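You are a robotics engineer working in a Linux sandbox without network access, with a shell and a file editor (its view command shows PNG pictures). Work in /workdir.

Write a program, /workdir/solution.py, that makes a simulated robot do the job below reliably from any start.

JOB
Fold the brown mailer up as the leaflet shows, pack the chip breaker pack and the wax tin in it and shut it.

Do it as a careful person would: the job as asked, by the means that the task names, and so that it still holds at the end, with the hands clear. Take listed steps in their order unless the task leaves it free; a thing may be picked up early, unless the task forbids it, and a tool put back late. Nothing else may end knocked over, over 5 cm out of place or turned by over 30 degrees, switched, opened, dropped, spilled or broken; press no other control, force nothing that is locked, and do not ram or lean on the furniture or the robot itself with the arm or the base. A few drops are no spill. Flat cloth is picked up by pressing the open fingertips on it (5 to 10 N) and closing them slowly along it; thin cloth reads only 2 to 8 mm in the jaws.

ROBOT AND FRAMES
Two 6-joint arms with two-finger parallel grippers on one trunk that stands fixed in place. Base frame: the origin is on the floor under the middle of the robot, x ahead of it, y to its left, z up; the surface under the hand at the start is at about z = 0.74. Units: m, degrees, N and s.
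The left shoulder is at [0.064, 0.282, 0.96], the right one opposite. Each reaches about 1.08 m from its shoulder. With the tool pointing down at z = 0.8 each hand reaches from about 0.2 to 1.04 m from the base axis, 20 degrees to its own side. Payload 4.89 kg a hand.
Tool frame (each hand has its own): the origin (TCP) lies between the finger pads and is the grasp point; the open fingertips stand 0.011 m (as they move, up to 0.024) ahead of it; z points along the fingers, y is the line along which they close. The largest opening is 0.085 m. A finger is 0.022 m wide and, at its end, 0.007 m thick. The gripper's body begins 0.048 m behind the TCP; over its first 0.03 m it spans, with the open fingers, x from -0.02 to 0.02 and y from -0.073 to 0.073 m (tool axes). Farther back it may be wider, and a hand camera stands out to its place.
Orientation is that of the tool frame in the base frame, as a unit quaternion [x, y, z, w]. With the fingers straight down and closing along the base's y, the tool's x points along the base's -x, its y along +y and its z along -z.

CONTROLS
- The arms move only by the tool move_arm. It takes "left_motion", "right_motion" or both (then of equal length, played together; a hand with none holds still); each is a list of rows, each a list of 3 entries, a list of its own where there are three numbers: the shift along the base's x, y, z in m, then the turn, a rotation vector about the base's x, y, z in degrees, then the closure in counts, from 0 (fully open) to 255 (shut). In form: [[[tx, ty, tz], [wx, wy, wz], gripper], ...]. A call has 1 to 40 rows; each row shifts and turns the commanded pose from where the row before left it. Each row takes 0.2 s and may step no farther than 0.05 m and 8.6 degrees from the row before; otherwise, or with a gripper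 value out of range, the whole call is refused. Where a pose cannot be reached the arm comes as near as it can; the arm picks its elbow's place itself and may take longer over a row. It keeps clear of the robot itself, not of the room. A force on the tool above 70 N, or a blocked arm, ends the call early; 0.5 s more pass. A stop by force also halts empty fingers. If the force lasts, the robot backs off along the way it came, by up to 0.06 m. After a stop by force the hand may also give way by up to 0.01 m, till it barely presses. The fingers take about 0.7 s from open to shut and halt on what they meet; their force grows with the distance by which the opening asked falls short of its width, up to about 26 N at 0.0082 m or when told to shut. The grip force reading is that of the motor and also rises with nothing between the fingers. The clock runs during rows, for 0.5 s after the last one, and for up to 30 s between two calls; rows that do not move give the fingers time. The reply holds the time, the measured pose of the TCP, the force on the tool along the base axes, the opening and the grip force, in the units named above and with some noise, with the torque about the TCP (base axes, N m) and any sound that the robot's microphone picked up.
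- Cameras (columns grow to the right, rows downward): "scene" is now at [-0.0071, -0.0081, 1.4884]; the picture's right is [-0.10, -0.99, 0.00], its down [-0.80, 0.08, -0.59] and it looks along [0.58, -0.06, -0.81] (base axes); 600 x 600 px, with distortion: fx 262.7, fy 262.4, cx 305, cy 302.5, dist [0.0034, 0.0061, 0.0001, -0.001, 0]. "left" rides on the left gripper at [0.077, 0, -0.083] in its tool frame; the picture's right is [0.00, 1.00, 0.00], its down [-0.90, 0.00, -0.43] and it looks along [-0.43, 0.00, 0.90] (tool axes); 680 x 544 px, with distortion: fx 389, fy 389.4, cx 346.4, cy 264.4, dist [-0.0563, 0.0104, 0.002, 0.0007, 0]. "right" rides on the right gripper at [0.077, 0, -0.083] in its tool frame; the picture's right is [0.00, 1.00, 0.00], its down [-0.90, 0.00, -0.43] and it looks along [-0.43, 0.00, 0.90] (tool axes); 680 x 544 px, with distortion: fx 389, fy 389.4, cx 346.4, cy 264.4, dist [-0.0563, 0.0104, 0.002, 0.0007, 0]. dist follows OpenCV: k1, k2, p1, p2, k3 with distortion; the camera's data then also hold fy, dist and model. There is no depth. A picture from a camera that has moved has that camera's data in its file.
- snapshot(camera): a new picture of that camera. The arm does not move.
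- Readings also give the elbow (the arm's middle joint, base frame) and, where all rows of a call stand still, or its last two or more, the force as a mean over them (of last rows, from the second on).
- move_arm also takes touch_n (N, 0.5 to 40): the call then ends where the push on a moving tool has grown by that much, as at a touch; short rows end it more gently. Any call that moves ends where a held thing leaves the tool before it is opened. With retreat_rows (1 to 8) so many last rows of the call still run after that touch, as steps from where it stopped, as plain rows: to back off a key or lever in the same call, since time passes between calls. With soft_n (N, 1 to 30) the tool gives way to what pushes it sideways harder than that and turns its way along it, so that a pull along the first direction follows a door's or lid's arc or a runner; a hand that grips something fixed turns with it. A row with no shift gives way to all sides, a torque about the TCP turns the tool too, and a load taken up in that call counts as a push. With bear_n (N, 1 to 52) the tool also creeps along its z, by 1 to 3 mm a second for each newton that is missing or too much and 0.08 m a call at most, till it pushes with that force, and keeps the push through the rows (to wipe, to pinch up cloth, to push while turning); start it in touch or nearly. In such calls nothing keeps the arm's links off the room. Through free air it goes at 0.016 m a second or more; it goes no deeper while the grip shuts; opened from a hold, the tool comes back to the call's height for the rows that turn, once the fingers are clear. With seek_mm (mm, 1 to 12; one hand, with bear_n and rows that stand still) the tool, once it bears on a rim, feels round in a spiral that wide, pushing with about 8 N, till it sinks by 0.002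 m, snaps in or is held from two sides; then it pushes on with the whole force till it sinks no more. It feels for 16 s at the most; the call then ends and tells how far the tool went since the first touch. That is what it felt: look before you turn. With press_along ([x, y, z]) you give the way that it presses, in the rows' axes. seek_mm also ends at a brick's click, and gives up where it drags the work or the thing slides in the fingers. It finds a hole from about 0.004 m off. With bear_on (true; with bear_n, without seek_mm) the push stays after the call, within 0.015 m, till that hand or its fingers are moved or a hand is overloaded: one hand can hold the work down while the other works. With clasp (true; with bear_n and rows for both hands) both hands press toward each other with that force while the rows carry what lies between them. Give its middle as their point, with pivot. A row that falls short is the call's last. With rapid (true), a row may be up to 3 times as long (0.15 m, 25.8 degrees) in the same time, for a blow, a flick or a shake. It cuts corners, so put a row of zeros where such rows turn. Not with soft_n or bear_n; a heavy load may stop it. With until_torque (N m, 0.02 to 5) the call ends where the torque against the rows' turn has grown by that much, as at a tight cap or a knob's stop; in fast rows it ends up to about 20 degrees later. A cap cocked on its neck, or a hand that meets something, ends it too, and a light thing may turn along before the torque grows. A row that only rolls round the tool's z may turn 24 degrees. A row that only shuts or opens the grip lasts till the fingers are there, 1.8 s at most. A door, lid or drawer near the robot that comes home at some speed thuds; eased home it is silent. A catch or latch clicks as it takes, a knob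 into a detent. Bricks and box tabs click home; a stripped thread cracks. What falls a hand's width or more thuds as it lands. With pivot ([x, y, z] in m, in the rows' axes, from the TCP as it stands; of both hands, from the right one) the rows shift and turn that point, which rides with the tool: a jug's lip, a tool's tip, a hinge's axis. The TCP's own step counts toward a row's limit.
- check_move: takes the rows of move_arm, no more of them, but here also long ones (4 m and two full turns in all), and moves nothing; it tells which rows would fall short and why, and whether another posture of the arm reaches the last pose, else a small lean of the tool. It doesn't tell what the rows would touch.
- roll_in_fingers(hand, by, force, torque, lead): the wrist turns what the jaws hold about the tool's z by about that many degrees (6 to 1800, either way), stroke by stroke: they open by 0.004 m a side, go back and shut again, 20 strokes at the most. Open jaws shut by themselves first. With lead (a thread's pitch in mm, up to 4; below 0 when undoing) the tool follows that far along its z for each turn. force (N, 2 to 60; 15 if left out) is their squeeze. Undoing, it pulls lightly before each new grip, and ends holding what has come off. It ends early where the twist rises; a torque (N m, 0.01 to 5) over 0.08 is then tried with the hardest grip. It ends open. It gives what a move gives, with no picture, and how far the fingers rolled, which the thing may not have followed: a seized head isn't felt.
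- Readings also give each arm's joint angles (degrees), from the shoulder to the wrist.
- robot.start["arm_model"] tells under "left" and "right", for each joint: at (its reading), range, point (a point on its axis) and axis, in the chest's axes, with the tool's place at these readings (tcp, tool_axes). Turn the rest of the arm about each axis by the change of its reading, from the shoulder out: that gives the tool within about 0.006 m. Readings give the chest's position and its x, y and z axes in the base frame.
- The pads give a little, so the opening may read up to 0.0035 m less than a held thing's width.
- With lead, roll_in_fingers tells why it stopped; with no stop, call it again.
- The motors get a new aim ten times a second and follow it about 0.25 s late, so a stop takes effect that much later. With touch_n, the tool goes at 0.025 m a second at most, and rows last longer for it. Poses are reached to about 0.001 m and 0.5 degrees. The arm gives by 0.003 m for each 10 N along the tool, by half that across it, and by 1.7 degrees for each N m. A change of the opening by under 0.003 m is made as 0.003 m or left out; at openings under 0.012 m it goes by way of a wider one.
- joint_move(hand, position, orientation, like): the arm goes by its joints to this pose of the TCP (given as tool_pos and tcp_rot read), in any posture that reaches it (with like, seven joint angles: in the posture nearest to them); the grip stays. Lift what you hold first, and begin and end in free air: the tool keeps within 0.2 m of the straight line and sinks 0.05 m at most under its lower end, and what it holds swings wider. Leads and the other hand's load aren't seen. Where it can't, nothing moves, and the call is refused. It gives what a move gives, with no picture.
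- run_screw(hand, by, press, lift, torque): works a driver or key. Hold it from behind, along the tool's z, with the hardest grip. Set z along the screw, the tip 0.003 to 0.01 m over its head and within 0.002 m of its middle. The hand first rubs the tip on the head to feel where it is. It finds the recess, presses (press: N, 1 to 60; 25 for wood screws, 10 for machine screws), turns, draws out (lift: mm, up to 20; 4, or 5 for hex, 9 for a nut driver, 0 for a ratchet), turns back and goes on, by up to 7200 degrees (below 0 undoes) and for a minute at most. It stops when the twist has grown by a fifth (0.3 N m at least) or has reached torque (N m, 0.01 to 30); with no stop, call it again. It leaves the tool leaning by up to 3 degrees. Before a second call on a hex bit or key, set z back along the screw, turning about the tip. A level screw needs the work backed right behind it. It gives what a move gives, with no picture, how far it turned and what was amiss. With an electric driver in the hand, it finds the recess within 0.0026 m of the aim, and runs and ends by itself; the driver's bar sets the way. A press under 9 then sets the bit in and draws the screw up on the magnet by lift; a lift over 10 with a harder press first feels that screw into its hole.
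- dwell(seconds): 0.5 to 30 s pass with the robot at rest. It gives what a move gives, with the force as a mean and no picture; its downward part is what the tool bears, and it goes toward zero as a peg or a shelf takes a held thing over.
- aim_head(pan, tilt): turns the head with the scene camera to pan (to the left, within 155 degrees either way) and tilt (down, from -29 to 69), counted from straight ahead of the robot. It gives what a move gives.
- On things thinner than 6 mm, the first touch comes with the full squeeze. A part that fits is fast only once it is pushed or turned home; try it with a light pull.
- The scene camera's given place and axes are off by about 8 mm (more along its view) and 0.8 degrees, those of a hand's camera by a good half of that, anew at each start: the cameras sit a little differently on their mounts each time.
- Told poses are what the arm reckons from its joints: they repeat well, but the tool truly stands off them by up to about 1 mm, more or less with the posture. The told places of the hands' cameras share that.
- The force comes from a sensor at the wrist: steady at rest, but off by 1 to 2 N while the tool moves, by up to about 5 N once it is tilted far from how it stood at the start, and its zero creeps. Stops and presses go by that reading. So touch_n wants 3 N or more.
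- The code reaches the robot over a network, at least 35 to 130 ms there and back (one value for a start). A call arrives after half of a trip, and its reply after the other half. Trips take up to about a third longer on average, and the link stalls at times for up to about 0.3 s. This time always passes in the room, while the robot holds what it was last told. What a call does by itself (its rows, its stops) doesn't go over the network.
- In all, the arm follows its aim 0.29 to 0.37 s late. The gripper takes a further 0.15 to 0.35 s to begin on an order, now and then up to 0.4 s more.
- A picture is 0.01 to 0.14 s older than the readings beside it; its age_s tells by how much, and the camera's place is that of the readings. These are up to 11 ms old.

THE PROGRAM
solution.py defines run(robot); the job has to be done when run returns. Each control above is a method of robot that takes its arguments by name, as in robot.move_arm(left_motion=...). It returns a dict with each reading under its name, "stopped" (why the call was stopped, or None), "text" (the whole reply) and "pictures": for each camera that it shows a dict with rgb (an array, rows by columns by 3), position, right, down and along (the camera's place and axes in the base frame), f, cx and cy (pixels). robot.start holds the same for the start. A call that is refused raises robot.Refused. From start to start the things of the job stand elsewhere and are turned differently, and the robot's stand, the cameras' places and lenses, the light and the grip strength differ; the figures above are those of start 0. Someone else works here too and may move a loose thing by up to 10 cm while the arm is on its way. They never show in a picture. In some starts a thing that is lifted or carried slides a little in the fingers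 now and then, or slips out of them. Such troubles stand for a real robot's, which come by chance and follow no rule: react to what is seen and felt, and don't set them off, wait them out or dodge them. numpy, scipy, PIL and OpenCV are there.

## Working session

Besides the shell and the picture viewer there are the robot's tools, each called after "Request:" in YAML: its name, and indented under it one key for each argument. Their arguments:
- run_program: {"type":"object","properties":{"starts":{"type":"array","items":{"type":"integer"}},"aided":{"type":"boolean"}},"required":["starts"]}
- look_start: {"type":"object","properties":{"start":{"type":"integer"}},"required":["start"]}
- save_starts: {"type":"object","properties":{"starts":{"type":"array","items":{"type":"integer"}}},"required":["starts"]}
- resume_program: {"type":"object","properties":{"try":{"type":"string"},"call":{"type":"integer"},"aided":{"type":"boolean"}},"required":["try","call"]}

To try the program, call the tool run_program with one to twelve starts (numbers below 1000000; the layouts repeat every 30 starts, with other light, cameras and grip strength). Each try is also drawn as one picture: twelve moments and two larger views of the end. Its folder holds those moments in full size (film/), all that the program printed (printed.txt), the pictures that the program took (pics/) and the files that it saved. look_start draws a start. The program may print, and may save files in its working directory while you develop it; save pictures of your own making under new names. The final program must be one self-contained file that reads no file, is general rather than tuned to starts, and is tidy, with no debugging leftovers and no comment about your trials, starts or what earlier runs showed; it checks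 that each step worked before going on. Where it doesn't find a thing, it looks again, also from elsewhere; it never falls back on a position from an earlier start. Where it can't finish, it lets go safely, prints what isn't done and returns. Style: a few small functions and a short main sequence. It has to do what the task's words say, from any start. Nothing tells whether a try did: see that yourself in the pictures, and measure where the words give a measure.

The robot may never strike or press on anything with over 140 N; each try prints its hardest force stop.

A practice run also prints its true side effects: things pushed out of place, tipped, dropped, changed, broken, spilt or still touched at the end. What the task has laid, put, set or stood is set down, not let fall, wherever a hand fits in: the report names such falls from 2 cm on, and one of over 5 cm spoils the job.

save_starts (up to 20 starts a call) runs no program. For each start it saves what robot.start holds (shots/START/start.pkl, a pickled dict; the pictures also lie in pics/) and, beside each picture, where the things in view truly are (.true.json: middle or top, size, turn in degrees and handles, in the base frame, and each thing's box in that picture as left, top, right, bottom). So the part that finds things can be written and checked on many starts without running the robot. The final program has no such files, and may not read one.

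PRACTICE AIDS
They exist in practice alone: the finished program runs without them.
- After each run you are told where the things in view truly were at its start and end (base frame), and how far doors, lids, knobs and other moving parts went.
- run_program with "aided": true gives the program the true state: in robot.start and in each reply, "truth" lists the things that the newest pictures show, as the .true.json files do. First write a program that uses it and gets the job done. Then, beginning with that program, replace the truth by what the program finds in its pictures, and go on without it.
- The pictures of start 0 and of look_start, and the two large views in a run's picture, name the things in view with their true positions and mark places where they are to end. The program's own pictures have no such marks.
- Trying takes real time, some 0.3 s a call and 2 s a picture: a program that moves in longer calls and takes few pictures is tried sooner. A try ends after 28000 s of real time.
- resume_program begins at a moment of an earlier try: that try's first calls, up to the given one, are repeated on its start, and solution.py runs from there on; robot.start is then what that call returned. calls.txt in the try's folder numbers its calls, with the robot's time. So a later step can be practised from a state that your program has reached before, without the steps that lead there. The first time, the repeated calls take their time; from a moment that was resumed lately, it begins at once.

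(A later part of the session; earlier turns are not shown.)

Request:
run_program:
  starts: [1]
  aided: true

```text
start 1: the program ran to its end; ended at 196 s after 67 calls; force stops 0; side effects: none; picture: runs/013_start1/film.png
truly, at the start (base frame, m): brown mailer middle [0.402, -0.019, 0.741], turned -88.0 degrees; chip breaker pack middle [0.592, 0.2, 0.748], turned -13.0 degrees; brown mailer inside top [0.406, -0.019, 0.743], turned -88.0 degrees; wax tin middle [0.635, -0.208, 0.748], turned 15.0 degrees; brown mailer left lid wing middle [0.564, 0.096, 0.741], turned to 0.0 degrees (shut 90.0, open 0.0); brown mailer left back ear middle [0.48, 0.103, 0.741], turned to 0.0 degrees (shut 90.0, open 0.0); brown mailer left wall top middle [0.396, 0.142, 0.741], turned to 0.0 degrees (shut 90.0, open 0.0); brown mailer left inner wall middle [0.395, 0.174, 0.741], turned to 0.0 degrees (shut 90.0, open 0.0); brown mailer left outer wall middle [0.397, 0.109, 0.741], turned to -0.0 degrees (shut 90.0, open 0.0); brown mailer lid middle [0.567, -0.013, 0.741], turned to -0.0 degrees (shut 90.0, open 0.0); brown mailer back wall middle [0.486, -0.016, 0.741], turned to -0.0 degrees (shut 90.0, open 0.0); mailer leaflet middle [0.806, -0.058, 0.873], turned -89.0 degrees; brown mailer tuck flap middle [0.645, -0.01, 0.741], turned to -0.0 degrees (shut 90.0, open 0.0); brown mailer right lid wing middle [0.572, -0.121, 0.741], turned to 0.0 degrees (shut 90.0, open 0.0); ball of twine middle [0.855, -0.36, 0.775], turned -90.0 degrees; brown mailer left front ear middle [0.315, 0.097, 0.741], turned to -0.0 degrees (shut 90.0, open 0.0)
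truly, at the end (base frame, m): brown mailer middle [0.405, -0.019, 0.742], turned -87.0 degrees; chip breaker pack middle [0.592, 0.2, 0.748], turned -13.0 degrees; brown mailer inside top [0.409, -0.019, 0.743], turned -87.0 degrees; wax tin middle [0.635, -0.208, 0.748], turned 15.0 degrees; brown mailer right inner wall middle [0.414, -0.212, 0.742], turned to -0.0 degrees (shut 90.0, open 0.0); brown mailer left inner wall middle [0.396, 0.174, 0.742], turned to 0.3 degrees (shut 90.0, open 0.0); brown mailer right wall top middle [0.412, -0.179, 0.742], turned to -0.0 degrees (shut 90.0, open 0.0); brown mailer left wall top middle [0.398, 0.142, 0.741], turned to -0.1 degrees (shut 90.0, open 0.0); brown mailer left front ear middle [0.318, 0.096, 0.746], turned to -0.0 degrees (shut 90.0, open 0.0); brown mailer right front ear middle [0.329, -0.141, 0.746], turned to -0.0 degrees (shut 90.0, open 0.0); brown mailer right outer wall middle [0.411, -0.147, 0.742], turned to 0.5 degrees (shut 90.0, open 0.0); brown mailer left outer wall middle [0.399, 0.109, 0.742], turned to 0.0 degrees (shut 90.0, open 0.0); brown mailer right back ear middle [0.492, -0.134, 0.742], turned to 0.0 degrees (shut 90.0, open 0.0); brown mailer left back ear middle [0.482, 0.103, 0.742], turned to 0.0 degrees (shut 90.0, open 0.0); brown mailer front wall middle [0.322, -0.022, 0.746], turned to 9.4 degrees (shut 90.0, open 0.0); walnut brace middle [0.348, 0.407, 0.75], turned 2.0 degrees
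truly, parts that move: brown mailer left lid wing turns from 90 (shut) to 0 (open) degrees: 0 at the start, 0 to 0 on the way, 0 at the end; brown mailer left back ear turns from 90 (shut) to 0 (open) degrees: 0 at the start, 0 to 0 on the way, 0 at the end; brown mailer left wall top turns from 90 (shut) to 0 (open) degrees: 0 at the start, -0.1 to 0 on the way, -0.1 at the end; brown mailer left inner wall turns from 90 (shut) to 0 (open) degrees: 0 at the start, 0 to 0.3 on the way, 0.3 at the end; brown mailer left outer wall turns from 90 (shut) to 0 (open) degrees: -0 at the start, -0.1 to 0.4 on the way, 0 at the end; brown mailer lid turns from 90 (shut) to 0 (open) degrees: -0 at the start, -0.7 to 0.2 on the way, -0.7 at the end; brown mailer back wall turns from 90 (shut) to 0 (open) degrees: -0 at the start, -0 to 0.5 on the way, 0.4 at the end; brown mailer tuck flap turns from 90 (shut) to 0 (open) degrees: -0 at the start, -0 to 0.3 on the way, 0.3 at the end
```

```bash
cd /workdir; cat $(ls -d runs/* | tail -1)/log.txt | sed 's/array//; s/  */ /g'
```

```text
frame [401.9 -19.1] -87.8
 [(([-0.1, 0.1, 1. ]), -88.0, 0)]
frame [401.7 -19. ] -88.0
#5 hold l at [15.4 30. 6. ] err [0.2 0. 5. ] F [-1.9 -4.7 14.8] op 0.0 
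 [(([-0. , 0.3, 1. ]), -88.0, 0)]
 seat -1.5 [ 0.7 -3.1 0.1]
 seat -3.5 [ 0.7 -5.1 0.5]
 seat -4.7 [ 0.2 -7.5 1.7]
 seat -5.2 [ 0.2 -7.6 1.3]
 seat -5.7 [ 2. -8.2 1.8]
#12 lift r at [ 34.5 -69.8 49.7] err [-0.5 -0.3 -0.3] F [-0.2 -1.1 0.2] op 0.0 
 frowal=9 Routwal=1 [(([0.1, 4.3, 1. ]), -87.0, 0)]
#13 over r at [ 34.6 -24.9 40.9] err [-0.5 0.3 -0.2] F [-0. -0.1 0. ] op 0.0 
 frowal=9 Routwal=1 [(([0.1, 4.3, 1. ]), -87.0, 0)]
#15 off r at [ 60. -95.8 110.4] err [-0.1 -0.7 0.4] F [ 0.6 -0.1 -0.1] op 0.0 
 frowal=9 Routwal=1 [(([0.1, 4.3, 1. ]), -87.0, 0)]
== back 16
frame [405. -19.] -87.6
#19 hold l at [25.5 -5.2 5.4] err [ 0.3 -0.1 4.8] F [-0.9 -3.9 12.9] op 0.0 
 frowal=9 Routwal=1 [(([0., 0., 1.]), -87.0, 0)]
 seat -1.5 [ 2.3 3.2 -0.3]
 seat -2.6 [3.1 4.8 0. ]
 seat -3.1 [ 3.1 4.9 -0.3]
 seat -3.6 [ 3.1 6.9 -0.2]
#25 lift r at [106.7 189.1 70.7] err [-0.3 -0.1 0.6] F [ 0.4 -0.2 0. ] op 0.0 
 bacwal=0 frowal=9 lid=-1 Routwal=1 [(([0., 0., 1.]), -87.0, 0)]
#26 lift r at [107.3 142.2 124.8] err [-0.3 -0.1 1.1] F [-0.2 -0.7 -0.2] op 0.0 
 bacwal=0 frowal=9 lid=-1 Routwal=1 [(([0., 0., 1.]), -87.0, 0)]
#27 lift r at [106.8 75.1 140. ] err [-1. 0.3 0.8] F [-0. -0.2 -0.3] op 0.0 
 bacwal=0 frowal=9 lid=-1 Routwal=1 [(([0., 0., 1.]), -87.0, 0)]
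#29 off r at [107.5 164.7 170.4] err [-0.3 -0.1 1.2] F [ 0.2 -0.5 -0.5] op 0.0 
 bacwal=0 frowal=9 lid=-1 Routwal=1 [(([0., 0., 1.]), -87.0, 0)]
== over 30
frame [404.8 -18.8] -87.3
#33 hold l at [-150.2 -15.6 5.3] err [-0.3 -0.6 7.8] F [ 0. -6.3 28.7] op 0.0 
 frowal=9 lid=-1 [(([0.2, 0.2, 2. ]), -87.0, 0)]
#34 90 r at [ 19.6 34.8 204.3] err [-0.4 0.2 1.4] F [ 0.7 0.2 -0.6] op 0.0 
 frowal=9 lid=-1 Routwal=1 [(([0.2, 0.2, 2. ]), -87.0, 0)]
#35 over r at [ 20.2 -105.7 125. ] err [0.2 0.1 1.1] F [0.1 0.2 0.1] op 0.0 
 frowal=9 lid=-1 Routwal=0 [(([0.2, 0.2, 2. ]), -87.0, 0)]
 frowal=9 lid=-1 Routwal=0 [(([0.2, 0.2, 2. ]), -87.0, 0)]
#37 off r at [199.9 -38.7 232. ] err [-0.1 1.2 2. ] F [-0.2 0.6 -0.4] op 0.0 
 frowal=9 lid=-1 [(([0.2, 0.2, 2. ]), -87.0, 0)]
 frowal=9 Routwal=0 [(([0.2, 0.2, 2. ]), -87.0, 0)]
== ears 39
frame [405. -18.8] -87.5
#42 pinch l at [-49.3 -54.3 31. ] err [ 0.7 -0.4 0. ] F [-0.1 -2. 0.2] op 0.0 
 frowal=9 Routwal=0 [(([ 0.2, -0. , 2. ]), -87.0, 0)]
frame [405. -18.8] -87.5
#44 be r at [68.6 28.9 33.9] err [-0. 0.7 2. ] F [ 0.4 0.4 -0.1] op 0.0 
 frowal=9 Routwal=0 [(([ 0.2, -0. , 2. ]), -87.0, 0)]
#46 off r at [133. -4.2 89. ] err [-0.2 1.3 1.4] F [ 0.3 1.2 -0.1] op 0.0 
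 frowal=9 Routwal=0 [(([ 0.2, -0. , 2. ]), -87.0, 0)]
#48 fe r at [ 70.6 -21.4 30. ] err [0.2 0.2 1.3] F [ 0.6 -0. -0.1] op 0.0 
 frowal=9 Routwal=0 [(([ 0.2, -0. , 2. ]), -87.0, 0)]
#50 off r at [132.6 -20.3 99.9] err [-1. 1.7 1.3] F [ 0.7 -0. -0.7] op 0.0 
 frowal=9 Routwal=0 [(([ 0.2, -0. , 2. ]), -87.0, 0)]
 frowal=9 Routwal=0 [(([ 0.2, -0. , 2. ]), -87.0, 0)]
frame [405. -18.8] -87.5
#55 pinch r at [ 48.8 -52.3 31.6] err [-1.2 1.7 0.6] F [ 0.4 0.2 -0.3] op 0.0 
 frowal=9 Routwal=0 [(([ 0.2, -0. , 2. ]), -87.0, 0)]
frame [405. -18.8] -87.5
#57 be l at [-68.1 27.5 33.2] err [ 0.5 -0.6 1.3] F [-0.4 -1.4 0. ] op 0.0 
 frowal=9 Routwal=0 [(([ 0.2, -0. , 2. ]), -87.0, 0)]
#59 off l at [-133.5 -7.1 87.8] err [-0.4 -1.5 0.3] F [ 0.2 -1.5 -0.1] op 0.0 
 frowal=9 Routwal=0 [(([ 0.2, -0. , 2. ]), -87.0, 0)]
#61 fe l at [-70.1 -22.8 29.6] err [ 0.4 -1.3 0.9] F [-0.4 -0.7 0.4] op 0.0 
 frowal=9 Routwal=0 [(([ 0.2, -0. , 2. ]), -87.0, 0)]
#63 off l at [-134. -23.7 99.3] err [-0.3 -1.8 0.7] F [-0.2 -0.9 -0.4] op 0.0 
 frowal=9 Routwal=0 [(([ 0.2, -0. , 2. ]), -87.0, 0)]
 frowal=9 Routwal=0 [(([ 0.2, -0. , 2. ]), -87.0, 0)]
 frowal=9 Routwal=0 [(([ 0.2, -0. , 2. ]), -87.0, 0)]
```

```bash
cd /workdir; ls; ls runs; cat dev/lib1.py; cat dev/steps.py; cat dev/poses.py
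```

```text
dev
pics
runs
shots
solution.py
start0
v
003_start1
004_start1
005_start1
006_start1
007_start1
008_start1
009_start1
010_start1
011_start1
012_start1
013_start1
import numpy as np, pickle
from scipy.spatial.transform import Rotation as Rot
A=np.array
DOWN=Rot.from_quat([0,1,0,0])
def rz(a): return Rot.from_euler('z',a,degrees=True)
def ry(a): return Rot.from_euler('y',a,degrees=True)
def rx(a): return Rot.from_euler('x',a,degrees=True)
np.set_printoptions(precision=1,suppress=True,linewidth=200)
class Bot:
    def __init__(s,robot):
        s.r=robot; s.last=robot.start; s.n=0; s.calls=0
        s.grip={h:(255 if robot.start[h+'_opening']<0.004 else int(np.clip(255*(1-robot.start[h+'_opening']/0.085),0,255))) for h in ('left','right')}
        s.cmd={h:s.pose(h) for h in ('left','right')}
        s.o=np.zeros(3); s.B=rz(0)
    def frame(s,x,y,yaw): s.o=A([x,y,0.74]); s.B=rz(yaw)
    def pose(s,h): return np.array(s.last[h+'_tool_pos']),Rot.from_quat(s.last[h+'_tcp_rot'])
    def sync(s,h): s.cmd[h]=s.pose(h)
    def P(s,pt,R,off=(0,0,24),g=None):
        "tool point off (mm) at box point pt (mm), R in box frame"
        Rw=s.B*R
        return (s.o+s.B.apply(A(pt)/1000)-Rw.apply(A(off)/1000),Rw,g)
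    def where(s,h,off=(0,0,24)):
        p,R=s.pose(h); return s.B.inv().apply(p+R.apply(A(off)/1000)-s.o)*1000
    def go(s,step=0.04,tag='',off=(0,0,24),quiet=False,**kw):
        tg={h:kw.pop(h) for h in ('left','right') if h in kw}
        tg={h:(w if isinstance(w,list) else [w]) for h,w in tg.items()}
        rows={h:[] for h in tg}; start=dict(s.cmd)
        for i in range(max(len(w) for w in tg.values())):
            n=1
            for h,w in tg.items():
                p,R,g=w[min(i,len(w)-1)]; p0,R0=s.cmd[h]
                n=max(n,int(np.ceil(np.linalg.norm(p-p0)/step)),int(np.ceil(np.degrees((R*R0.inv()).magnitude())/8)))
            for h,w in tg.items():
                p,R,g=w[min(i,len(w)-1)]; p0,R0=s.cmd[h]
                if g is not None: s.grip[h]=int(g)
                rows[h]+=[[((p-p0)/n).tolist(),((R*R0.inv()).as_rotvec(degrees=True)/n).tolist(),s.grip[h]]]*n
                s.cmd[h]=(p,R)
        N=len(next(iter(rows.values())))
        for k in range(0,N,40):
            s.last=s.r.move_arm(**{h+'_motion':r[k:k+40] for h,r in rows.items()},**kw); s.calls+=1
            if s.last['stopped']: break
        out=f"#{s.calls} {tag}"
        for h in tg:
            e=(s.pose(h)[0]-s.cmd[h][0])*1000
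            out+=f" {h[0]} at {s.where(h,off)} err {s.B.inv().apply(e)} F {s.B.inv().apply(s.last[h+'_wrist_force'])} op {s.last[h+'_opening']*1000:.1f}"
            if 'bear_n' in kw: s.sync(h)
            elif s.last['stopped']:
                import re
                m=re.search(r'row (\d+)',s.last['stopped']); i=k+int(m.group(1))-1
                p=start[h][0]+sum((A(r[0]) for r in rows[h][:i]),np.zeros(3)); R=start[h][1]
                for r in rows[h][:i]: R=Rot.from_rotvec(r[1],degrees=True)*R
                d=A(rows[h][i][0]); t=(s.pose(h)[0]-p)@d/max(d@d,1e-12)
                s.cmd[h]=(p+t*d,Rot.from_rotvec(A(rows[h][i][1])*np.clip(t,0,1),degrees=True)*R); out+=f' t={t:.2f}'
        extra=[l for l in s.last['text'].split('\n') if not l.startswith(('stopped','time','left_','right_','chest','head','left joints','right joints','truth'))]
        if not quiet or extra: print(out,(s.last['stopped'] or '')[:60],extra or '')
        return s.last
    def snap(s,cam,show=True):
        r=s.r.snapshot(camera=cam); s.calls+=1
        if show: s.angles(r)
        return r
    def angles(s,r=None):
        r=r or s.last
        T=r.get('truth') or []
        if isinstance(T,dict): T=T['things']
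        sh=lambda n:''.join(w[0].upper() if w in('left','right') else w[:3] for w in n.split()[2:])
        print('   ',' '.join(f"{sh(t['name'])}={t['now']:.0f}" for t in sorted(T,key=lambda t:t['name']) if 'now' in t and abs(t['now'])>0.4),
          [(s.B.inv().apply(A(t['centre'])-s.o)*1000,t['yaw'],t['tilt']) for t in T if t['name']=='brown mailer'])
import sys,functools
def logged(f):
    def g(robot):
        out=sys.stdout; sys.stdout=open('log.txt','w')
        try: f(robot)
        finally: sys.stdout.close(); sys.stdout=out
    return g
def give(R,F):
    F=A(F,float); a=R.apply([0,0,1]); return 0.15*(F+a*(a@F))
def both(b,off=(0,0,24)):
    print('      L',b.where('left'),b.B.inv().apply(b.last['left_wrist_force']))
import numpy as np
from scipy.spatial.transform import Rotation as Rot
A=np.array
sin=lambda a:np.sin(np.radians(a)); cos=lambda a:np.cos(np.radians(a))
def tipz(w): return 24-57.2+np.sqrt(57.5**2-(w/2-5.7)**2)
def tool(az=-90,lu=0,lv=0,s=1):
    if s<0: az,lu=180-az,-lu
    return Rot.from_rotvec([-lv,lu,0],degrees=True)*Rot.from_euler('z',az-180,degrees=True)*Rot.from_quat([0,1,0,0])
def tip(pt,R,w=0): return (A(pt,float)-R.apply([0,0,tipz(w)]),R,w)
def against(c,n,R):
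    x,y,z=np.abs(R.inv().apply(n))
    return tip(A(c)+A(n)*(11*x+max(6.5*y,12.5*y-6*z)),R)

HN={1:'right',-1:'left'}
def W(b,pose):
    p,R,w=pose; return (b.o+b.B.apply(p/1000),b.B*R,int(round(np.clip(255*(1-w/85),0,255))))
def mv(b,s,poses,other=None,**kw):
    L=lambda P:[W(b,p) for p in (P if isinstance(P,list) else [P])]
    d={HN[s]:L(poses)}
    if other is not None: d[HN[-s]]=L(other)
    kw.setdefault('quiet','tag' not in kw)
    b.go(**d,**kw)
    for h in d:
        e=np.linalg.norm(b.pose(h)[0]-b.cmd[h][0])*1000
        if e>4 and np.linalg.norm(b.last[h+'_wrist_force'])<6: print('  SHORT',h,e,b.calls)
    if 'tag' in kw: b.angles()
def cur(b,s):
    p,R=b.cmd[HN[s]]; return (b.B.inv().apply(p-b.o)*1000,b.B.inv()*R,85*(1-b.grip[HN[s]]/255))
def sh(pose,d,w=None): return (pose[0]+A(d),pose[1],pose[2] if w is None else w)
def F(b,s): return b.B.inv().apply(b.last[HN[s]+'_wrist_force'])
def dwell(b,t): b.last=b.r.dwell(seconds=t); b.calls+=1
def locate(b):
    T={t['name']:t for t in b.last['truth']}; m=T['brown mailer']
    loc={'front wall':(0,-54),'back wall':(0,54),'left outer wall':(-98.3,0),'right outer wall':(98.3,0)}
    P=[((0,0),m['centre'][:2])]+[(v,T['brown mailer '+k]['pivot'][:2]) for k,v in loc.items() if 'brown mailer '+k in T]
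    a=A([p[0] for p in P])/1000; c=A([p[1] for p in P]); a0=a-a.mean(0); c0=c-c.mean(0)
    y0=np.radians(m['yaw']); w=0.005
    yaw=np.arctan2((a0[:,0]*c0[:,1]-a0[:,1]*c0[:,0]).sum()+w*np.sin(y0),(a0*c0).sum()+w*np.cos(y0))
    R=rz(np.degrees(yaw)); o=c.mean(0)-R.apply([*a.mean(0),0])[:2]
    b.frame(*o,np.degrees(yaw)); print('frame',o*1000,round(np.degrees(yaw),1))
def press(b,s,pose,n=8):
    mv(b,s,sh(pose,(0,0,8))); mv(b,s,sh(pose,(0,0,-n)),step=0.004,tag='hold')
def up(b,s,dz):
    p=cur(b,s); mv(b,s,[sh(p,(0,0,12)),sh(p,(0,0,dz))])
def park(s): return tip((200*s,-40,230),tool(-90,15,0,s))
def seat(b,s,pose,n,want):
    "push along -n till the edge bears with want N; gives the shift"
    n=A(n,float); mv(b,s,[sh(pose,n*7+(0,0,12)),sh(pose,n*6)],step=0.01); d=6; f0=0
    d=-1.5
    for i in range(6):
        mv(b,s,sh(pose,n*d),step=0.003); f=F(b,s)@n
        print('   seat',round(d,1),F(b,s))
        if f>want-1: break
        d-=np.clip((want-f)/3,0.5,2.5)
    return n*d
def front_wall(b):
    locate(b)
    H=against((15,30,3),(0,0,1),tool(-90,-30,15)); R=tool(-90)
    e=tip((35,-123.5,-0.3),R)
    mv(b,-1,sh(H,(0,0,100)),sh(e,(0,-7,60)))
    press(b,-1,H)
    d=seat(b,1,e,(0,-1,0),9)
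    def edge(a): return sh(e,d*np.interp(a,[35,65],[1,0])+(0,58.5*(1-cos(a))-1.5*sin(a),58.5*sin(a)-np.interp(a,[60,90],[0,9])))
    def face(a):
        n=A([0,-sin(a),-cos(a)])
        return against(A([35,-54-48*cos(a),1.5+48*sin(a)])+1.5*n,n,tool(-90,np.interp(a,[90,137],[0,15])))
    mv(b,1,[edge(a) for a in range(3,88,3)],tag='lift')
    mv(b,1,[face(a) for a in range(94,140,4)],tag='over'); dwell(b,8)
    mv(b,1,[face(a) for a in (120,100)]+[tip((35,-95,50),R),tip((60,-95,110),R)],step=0.01,tag='off')
    up(b,-1,20)
def back_wall(b):
    locate(b)
    H=against((25,-5,3),(0,0,1),tool(-90,-35,-10)); n=A([.34,.94,0]); R=tool(-20)
    e=tip(A((106,204,-0.3))+6.5*n,R)
    mv(b,-1,sh(H,(0,0,20)),[sh(e,(0,-150,110)),sh(e,7*n+(0,0,40))])
    press(b,-1,H)
    d=seat(b,1,e,n,7)
    def edge(a): return sh(e,d*np.interp(a,[35,65],[1,0.3])+(0,-150*(1-cos(a)),150*sin(a)-np.interp(a,[55,85],[0,10])))
    for k in range(0,84,28): mv(b,1,[edge(a) for a in np.arange(k+2,k+29,2)],tag='lift')
    dwell(b,5); p=cur(b,1)
    mv(b,1,[sh(p,(0,50,-5)),sh(p,(0,90,30))],step=0.01,tag='off')
    up(b,-1,130)
def back_over(b):
    locate(b)
    H=against((-150,-15,3),(0,0,1),tool(-90,-42,0))
    def top(a):
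        l=np.interp(a,[47,90],[0,11]); r=np.interp(a,[70,100],[157,142])
        c=A([20,54+59*cos(a)+r*cos(a+l),1.5+59*sin(a)+r*sin(a+l)-np.interp(a,[70,100],[14,0])]); t=max(90,a+14); n=A((0,sin(t),-cos(t)))
        return against(c+1.5*n,n,tool(-90,10))
    mv(b,-1,[sh(H,(0,0,130)),sh(H,(0,0,20))],[sh(top(40),(60,0,50)),sh(top(40),(0,5,30))])
    press(b,-1,H,10)
    mv(b,1,[top(a) for a in range(40,92,3)],tag='90')
    mv(b,1,[top(a) for a in range(92,138,3)],tag='over'); dwell(b,8); b.angles()
    mv(b,1,[top(a) for a in range(130,65,-10)]+[sh(top(70),(0,0,50)),park(1)],tag='off')
    up(b,-1,100)
def ear_pose(s,f,a,wall,r,R):
    "f=-1 front, +1 back"
    upv=A([0,f*cos(wall),sin(wall)]); inw=A([0,-f*sin(wall),cos(wall)]); U=A([s,0,0])
    d=U*cos(a)+inw*sin(a); n=U*sin(a)-inw*cos(a)
    return against(A([95*s,54*f,1.5])+26*upv+r*d+1.5*n,n,R)
def pinch_front(b,s,n=3):
    H=tip((50*s,-54,34),tool(0,25,0,s),0)
    mv(b,s,[sh(H,(30*s,-3,70),40),sh(H,(0,-3,0),40)]); mv(b,s,[sh(H,(0,0,0),w) for w in (30,20,10,0,0,0)]); mv(b,s,sh(H,(0,0,-n)),tag='pinch')
def unpinch(b,s):
    p=cur(b,s); mv(b,s,[sh(p,(0,0,3))]+[sh(p,(0,0,3),35)]*4+[sh(p,(30*s,0,70),35)])
def ears(b,s):
    locate(b); pinch_front(b,-s); locate(b)
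    fe=lambda a:ear_pose(s,-1,a,88,38,tool(-90,15,-5,s))
    be=lambda a:ear_pose(s,1,a,81,np.interp(a,[0,40,80],[43,45,38]),tool(-90,np.interp(a,[30,100],[52,15]),np.interp(a,[0,60],[0,-12]),s))
    mv(b,s,[sh(be(-15),(70*s,0,60)),sh(be(-15),(40*s,0,0)),be(-15)])
    mv(b,s,[be(a) for a in range(-10,156,8)],tag='be'); dwell(b,8)
    mv(b,s,[be(a) for a in range(140,70,-15)]+[sh(be(75),(15*s,-10,0)),sh(be(75),(15*s,-30,55))],tag='off')
    mv(b,s,[sh(fe(-15),(0,0,55)),fe(-15)])
    mv(b,s,[fe(a) for a in range(-10,156,8)],tag='fe'); dwell(b,8)
    mv(b,s,[fe(a) for a in range(140,70,-15)]+[sh(fe(75),(15*s,0,0)),sh(fe(75),(15*s,0,70))],tag='off')
    b.snap(HN[s])
    unpinch(b,-s)
import numpy as np
from scipy.spatial.transform import Rotation as Rot
A=np.array
sin=lambda a:np.sin(np.radians(a)); cos=lambda a:np.cos(np.radians(a))
def tipz(w): return 24-57.2+np.sqrt(57.5**2-(w/2-5.7)**2)
def tool(az=-90,lu=0,lv=0,s=1):
    if s<0: az,lu=180-az,-lu
    return Rot.from_rotvec([-lv,lu,0],degrees=True)*Rot.from_euler('z',az-180,degrees=True)*Rot.from_quat([0,1,0,0])
def tip(pt,R,w=0): return (A(pt,float)-R.apply([0,0,tipz(w)]),R,w)
def against(c,n,R):
    x,y,z=np.abs(R.inv().apply(n))
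    return tip(A(c)+A(n)*(11*x+max(6.5*y,12.5*y-6*z)),R)
```

```bash
cd /workdir; cat dev/clear.py; cat dev/t1.py; cat dev/rect.py; cat dev/mont.py; ls start0 start0/pics; ls shots/1 shots/1/pics
```

```text
"offline clearance: gripper point cloud vs panels, box frame, mm"
import numpy as np, cv2
from scipy.spatial import cKDTree
from scipy.spatial.transform import Rotation as Rot
A=np.array
def tipz(w): return 24-57.2+np.sqrt(57.5**2-(w/2-5.7)**2)
def box(x,y,z,d=3):
    g=np.stack(np.meshgrid(*[np.linspace(a,b,max(2,int(abs(b-a)/d)+1)) for a,b in (x,y,z)],indexing='ij'),-1)
    m=np.zeros(g.shape[:3],bool); m[[0,-1]]=m[:,[0,-1]]=m[:,:,[0,-1]]=True
    return g[m]
def link(a,b,r,hx):
    a,b=A(a,float),A(b,float); P=[]
    for t in np.linspace(0,1,int(np.linalg.norm(b-a)/3)+2):
        for an in np.arange(0,6.28,0.52):
            for x in np.linspace(-hx,hx,9): P.append((x,*(a+t*(b-a)+r*A([np.cos(an),np.sin(an)]))))
    return A(P)
def cyl(r,z0,z1): return A([(q*np.cos(a),q*np.sin(a),z) for z in np.arange(z0,z1,-4) for a in np.arange(0,6.28,0.1) for q in ([r] if z!=z0 else np.arange(10,r+1,4))])
_c={}
def gripper(w):
    w=round(w/2)*2
    if w in _c: return _c[w]
    t=tipz(w); h=w/2; G={}
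    drv=(np.interp(w,[0,60,85],[56,64,66]),np.interp(w,[0,60,85],[-63,-79,-87]))
    for s,n in ((1,'+'),(-1,'-')):
        m=A([1,s,1])
        G['pad'+n]=box((-11,11),(h,h+6.5),(t-37.5,t),2)*m
        G['back'+n]=box((-11,11),(h+6.5,h+12.5),(t-42,t-6),2)*m
        G['knuckle'+n]=np.vstack([link((h+8,t-44),(h+23,t-51),6.5,15),link((h+23,t-51),drv,6.5,15)])*m
        G['link'+n]=link((13.2,-77.5),(h+7.5,t-44),6,19.5)*m
    G['palm']=np.vstack([box((-15,15),(-25,25),(-75,-48)),box((-15,15),(-41,41),(-100,-70))])
    G['body']=cyl(38,-100,-200); G['wrist']=cyl(48,-200,-300)
    G['cam']=np.vstack([box((65,100),(-18,18),(-115,-83)),box((38,70),(-8,8),(-125,-105))]); G['box2']=box((-55,-30),(-18,18),(-122,-85))
    _c[w]=G; return G
def mir(p): return [(-u,v) for u,v in p]
def sym(p): return p+mir(p)[::-1]
ear=[(95,56),(142,56),(145,59),(145,95),(120,109),(95,110.5)]
PAN={'base':(None,None,None,sym([(98.3,-54),(98.3,54)])),
 'front':('base',(0,-54),(-1,0),sym([(95,-54),(95,-112.5)])),'back':('base',(0,54),(1,0),sym([(95,54),(95,113)])),
 'lid':('back',(0,113),(1,0),sym([(87,113),(87,217.6)])),'tuck':('lid',(0,217.6),(1,0),sym([(82,217.6),(82,255),(77,265),(67,270)]))}
for s,n in ((1,'R'),(-1,'L')):
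    f=(lambda p:p) if s>0 else mir
    PAN['fe'+n]=('front',(95*s,0),(0,-s),f([(u,-v) for u,v in ear])); PAN['be'+n]=('back',(95*s,0),(0,-s),f(ear))
    PAN['wing'+n]=('lid',(87*s,0),(0,-s),f([(87,115),(100,118),(112,126),(125,141),(136.5,158),(136.5,193),(87,211)]))
    PAN['out'+n]=('base',(98.3*s,0),(0,-s),f([(98.3,-54),(157.4,-55),(157.4,55),(98.3,54)]))
    PAN['top'+n]=('out'+n,(157.4*s,0),(0,-s),f([(157.4,-51),(164.1,-51),(164.1,51),(157.4,51)]))
    PAN['in'+n]=('top'+n,(164.1*s,0),(0,-s),f([(164.1,-51),(220.5,-48),(220.5,48),(164.1,51)]))
PTS={}
for n,(_,_,_,poly) in PAN.items():
    p=A(poly,np.float32); q=[(u,v) for u in np.arange(p[:,0].min(),p[:,0].max(),2.5) for v in np.arange(p[:,1].min(),p[:,1].max(),2.5) if cv2.pointPolygonTest(p,(float(u),float(v)),False)>=0]
    for a,b in zip(p,np.roll(p,-1,0)): q+=[tuple(a+(b-a)*t) for t in np.linspace(0,1,int(np.linalg.norm(b-a)/2)+2)]
    PTS[n]=np.c_[A(q),np.full(len(q),1.5)]
def place(n,P,st):
    while PAN[n][0]:
        par,o,ax,_=PAN[n]; o=A([*o,1.5])
        P=Rot.from_rotvec(A([*ax,0.])*st.get(n,0),degrees=True).apply(P-o)+o; n=par
    return P
def cloud(pose):
    p,R,w=pose; return {k:R.apply(v)+p for k,v in gripper(w).items()}
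def check(pose,st,other=None,lim=6,tag=''):
    G=cloud(pose); out={}
    T={n:cKDTree(place(n,PTS[n],st)) for n in PAN}
    if other is not None:
        T['HAND']=cKDTree(np.vstack(list(cloud(other).values())))
    for k,P in G.items():
        for n,t in T.items():
            L=lim if n!='HAND' else 25
            d=t.query(P,distance_upper_bound=L+1.5)[0].min()-(1.5 if n!='HAND' else 0)
            if d<L: out[f'{k}/{n}']=d
        if P[:,2].min()<20 and k[:3] not in('pad','bac'): out[k+'/table']=P[:,2].min()
    print(tag,' '.join(f'{k}:{d:.0f}' for k,d in out.items()))
def draw(frames,fn,sc=1.3):
    rows=[]
    for poses,st in frames:
        ims=[]
        for (i,j,x0,y0) in ((0,2,260,290),(1,2,240,290),(0,1,260,170)):
            im=np.full((int(300*sc),int(520*sc),3),255,np.uint8)
            def put(P,c):
                x=((P[:,i]+x0)*sc).astype(int); y=((y0-P[:,j])*sc).astype(int); m=(x>=0)&(y>=0)&(x<im.shape[1])&(y<im.shape[0]); im[y[m],x[m]]=c
            for ps,c in zip(poses,((200,60,0),(0,140,0))): put(np.vstack(list(cloud(ps).values())),c)
            for n in PAN: put(place(n,PTS[n],st),(0,80,220))
            ims.append(im)
        rows.append(np.hstack(ims))
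    cv2.imwrite(fn,np.vstack(rows))
import sys; sys.path.insert(0,'dev')
from clear import *; from poses import *
print('front wall')
H=against((15,30,3),(0,0,1),tool(-90,-30,15))
for a in (90,110,125,137):
    n=A([0,-sin(a),-cos(a)]); c=A([35,-54-48*cos(a),1.5+48*sin(a)])+1.5*n
    check(against(c,n,tool(-90,np.interp(a,[60,137],[0,20]),0)),{'front':a},H,tag=a)
check(H,{'front':137},tag='H')
print('back 1')
H=against((25,-5,3),(0,0,1),tool(-90,-35,-10)); check(H,{'front':81,'back':80,'lid':10},tag='H')
for a in (0,30,60,80):
    c=A([106,54+148*cos(a),148*sin(a)]); check(tip(c+6.5*A([.34,.94,0]),tool(-20)),{'front':81,'back':max(a-6,0),'lid':min(a,10)},H,tag=a)
print('back 2')
H=against((-140,-15,3),(0,0,1),tool(-90,-35,0))
for a in (47,70,90,110,125,137):
    st={'front':81,'back':a,'lid':np.interp(a,[47,90],[0,11]),'tuck':np.interp(a,[47,90],[0,3])}
    c=place('tuck',A([[20,270 if a<80 else 255,0.]]),st)[0]-[0,0,12 if a<80 else 0]; b=max(90,a+14)
    check(against(c,(0,sin(b),-cos(b)),tool(-90,10)),st,H,tag=a); check(H,st,tag='   H')
print('ears')
H=tip((-50,-54,34),tool(180,-25,0),2); st0={'front':90,'back':81,'lid':3}; check(H,st0,tag='H')
for a in (0,30,60,90,120,150):
    st=dict(st0,feR=a); c,e=place('feR',A([[133,-80,0.],[133,-80,-1.]]),st)
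    check(against(c,e-c,tool(-90,15,-5)),st,H,tag=f'fe{a}')
for a in (-10,0,15,30,45,60,75,90,120,150):
    st=dict(st0,feR=89,beR=a); c,e=place('beR',A([[95+np.interp(a,[0,40,80],[43,45,38]),80,0.],[0,0,0]])[[0,0]]-[[0,0,0],[0,0,1]],st)
    check(against(c,e-c,tool(-90,np.interp(a,[30,100],[52,15]),np.interp(a,[0,60],[0,-12]))),st,H,tag=f'be{a}')
import numpy as np, cv2, json, pickle
from PIL import Image
def project(cam,P):
    P=np.asarray(P,float); d=P-np.array(cam['position'])
    z=d@np.array(cam['along']); x=d@np.array(cam['right'])/z; y=d@np.array(cam['down'])/z
    k1,k2,p1,p2,k3=cam['dist']; r2=x*x+y*y; k=1+k1*r2+k2*r2*r2+k3*r2**3
    u=x*k+2*p1*x*y+p2*(r2+2*x*x); v=y*k+p1*(r2+2*y*y)+2*p2*x*y
    return np.stack([u*cam['f']+cam['cx'],v*cam['fy']+cam['cy']],-1)
def load(png):
    c=json.load(open(png[:-4]+'.json')); c['rgb']=np.array(Image.open(png).convert('RGB')); return c
def rect(cam,o,yaw,z,ur,vr,res):
    # u: box right (cols), v: box back (rows up)
    a=np.radians(yaw); U=np.array([np.cos(a),np.sin(a),0]); V=np.array([-np.sin(a),np.cos(a),0])
    us=np.arange(ur[0],ur[1],res); vs=np.arange(vr[1],vr[0],-res)
    P=np.array([o[0],o[1],z])+us[None,:,None]*U+vs[:,None,None]*V
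    m=project(cam,P).astype(np.float32)
    return cv2.remap(cam['rgb'],m[...,0],m[...,1],cv2.INTER_CUBIC)
def grid(im,ur,vr,res,step=0.02):
    im=im.copy()
    for u in np.arange(np.ceil(ur[0]/step)*step,ur[1],step):
        x=int(round((u-ur[0])/res)); cv2.putText(im,str(int(round(u*1000))),(x-10,12),0,0.35,(255,255,0),1)
        for v in np.arange(np.ceil(vr[0]/step)*step,vr[1],step):
            y=int(round((vr[1]-v)/res)); cv2.circle(im,(x,y),1,(0,255,255),-1); cv2.putText(im,str(int(round(v*1000))),(0,y+4),0,0.35,(255,255,0),1)
    return im
import sys
from PIL import Image, ImageDraw
# mont.py out cols scale rot files...
out,cols,sc,rot=sys.argv[1],int(sys.argv[2]),float(sys.argv[3]),int(sys.argv[4]); fs=sys.argv[5:]
ims=[Image.open(f).convert('RGB') for f in fs]
ims=[i.rotate(rot) if rot and 'scene' not in f else i for i,f in zip(ims,fs)]
ims=[i.resize((int(i.width*sc),int(i.height*sc)),Image.LANCZOS) for i in ims]
w=max(i.width for i in ims);h=max(i.height for i in ims)
M=Image.new('RGB',(w*cols,h*((len(ims)+cols-1)//cols)))
for k,(i,f) in enumerate(zip(ims,fs)):
    ImageDraw.Draw(i).text((3,3),f.split('/')[-1],fill='red'); M.paste(i,((k%cols)*w,(k//cols)*h))
M.save(out)
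start0:
pics

start0/pics:
000_left.json
000_left.png
000_right.json
000_right.png
000_scene.json
000_scene.png
shots/1:
pics
start.pkl

shots/1/pics:
000_left.json
000_left.png
000_left.true.json
000_right.json
000_right.png
000_right.true.json
000_scene.json
000_scene.png
000_scene.true.json
```

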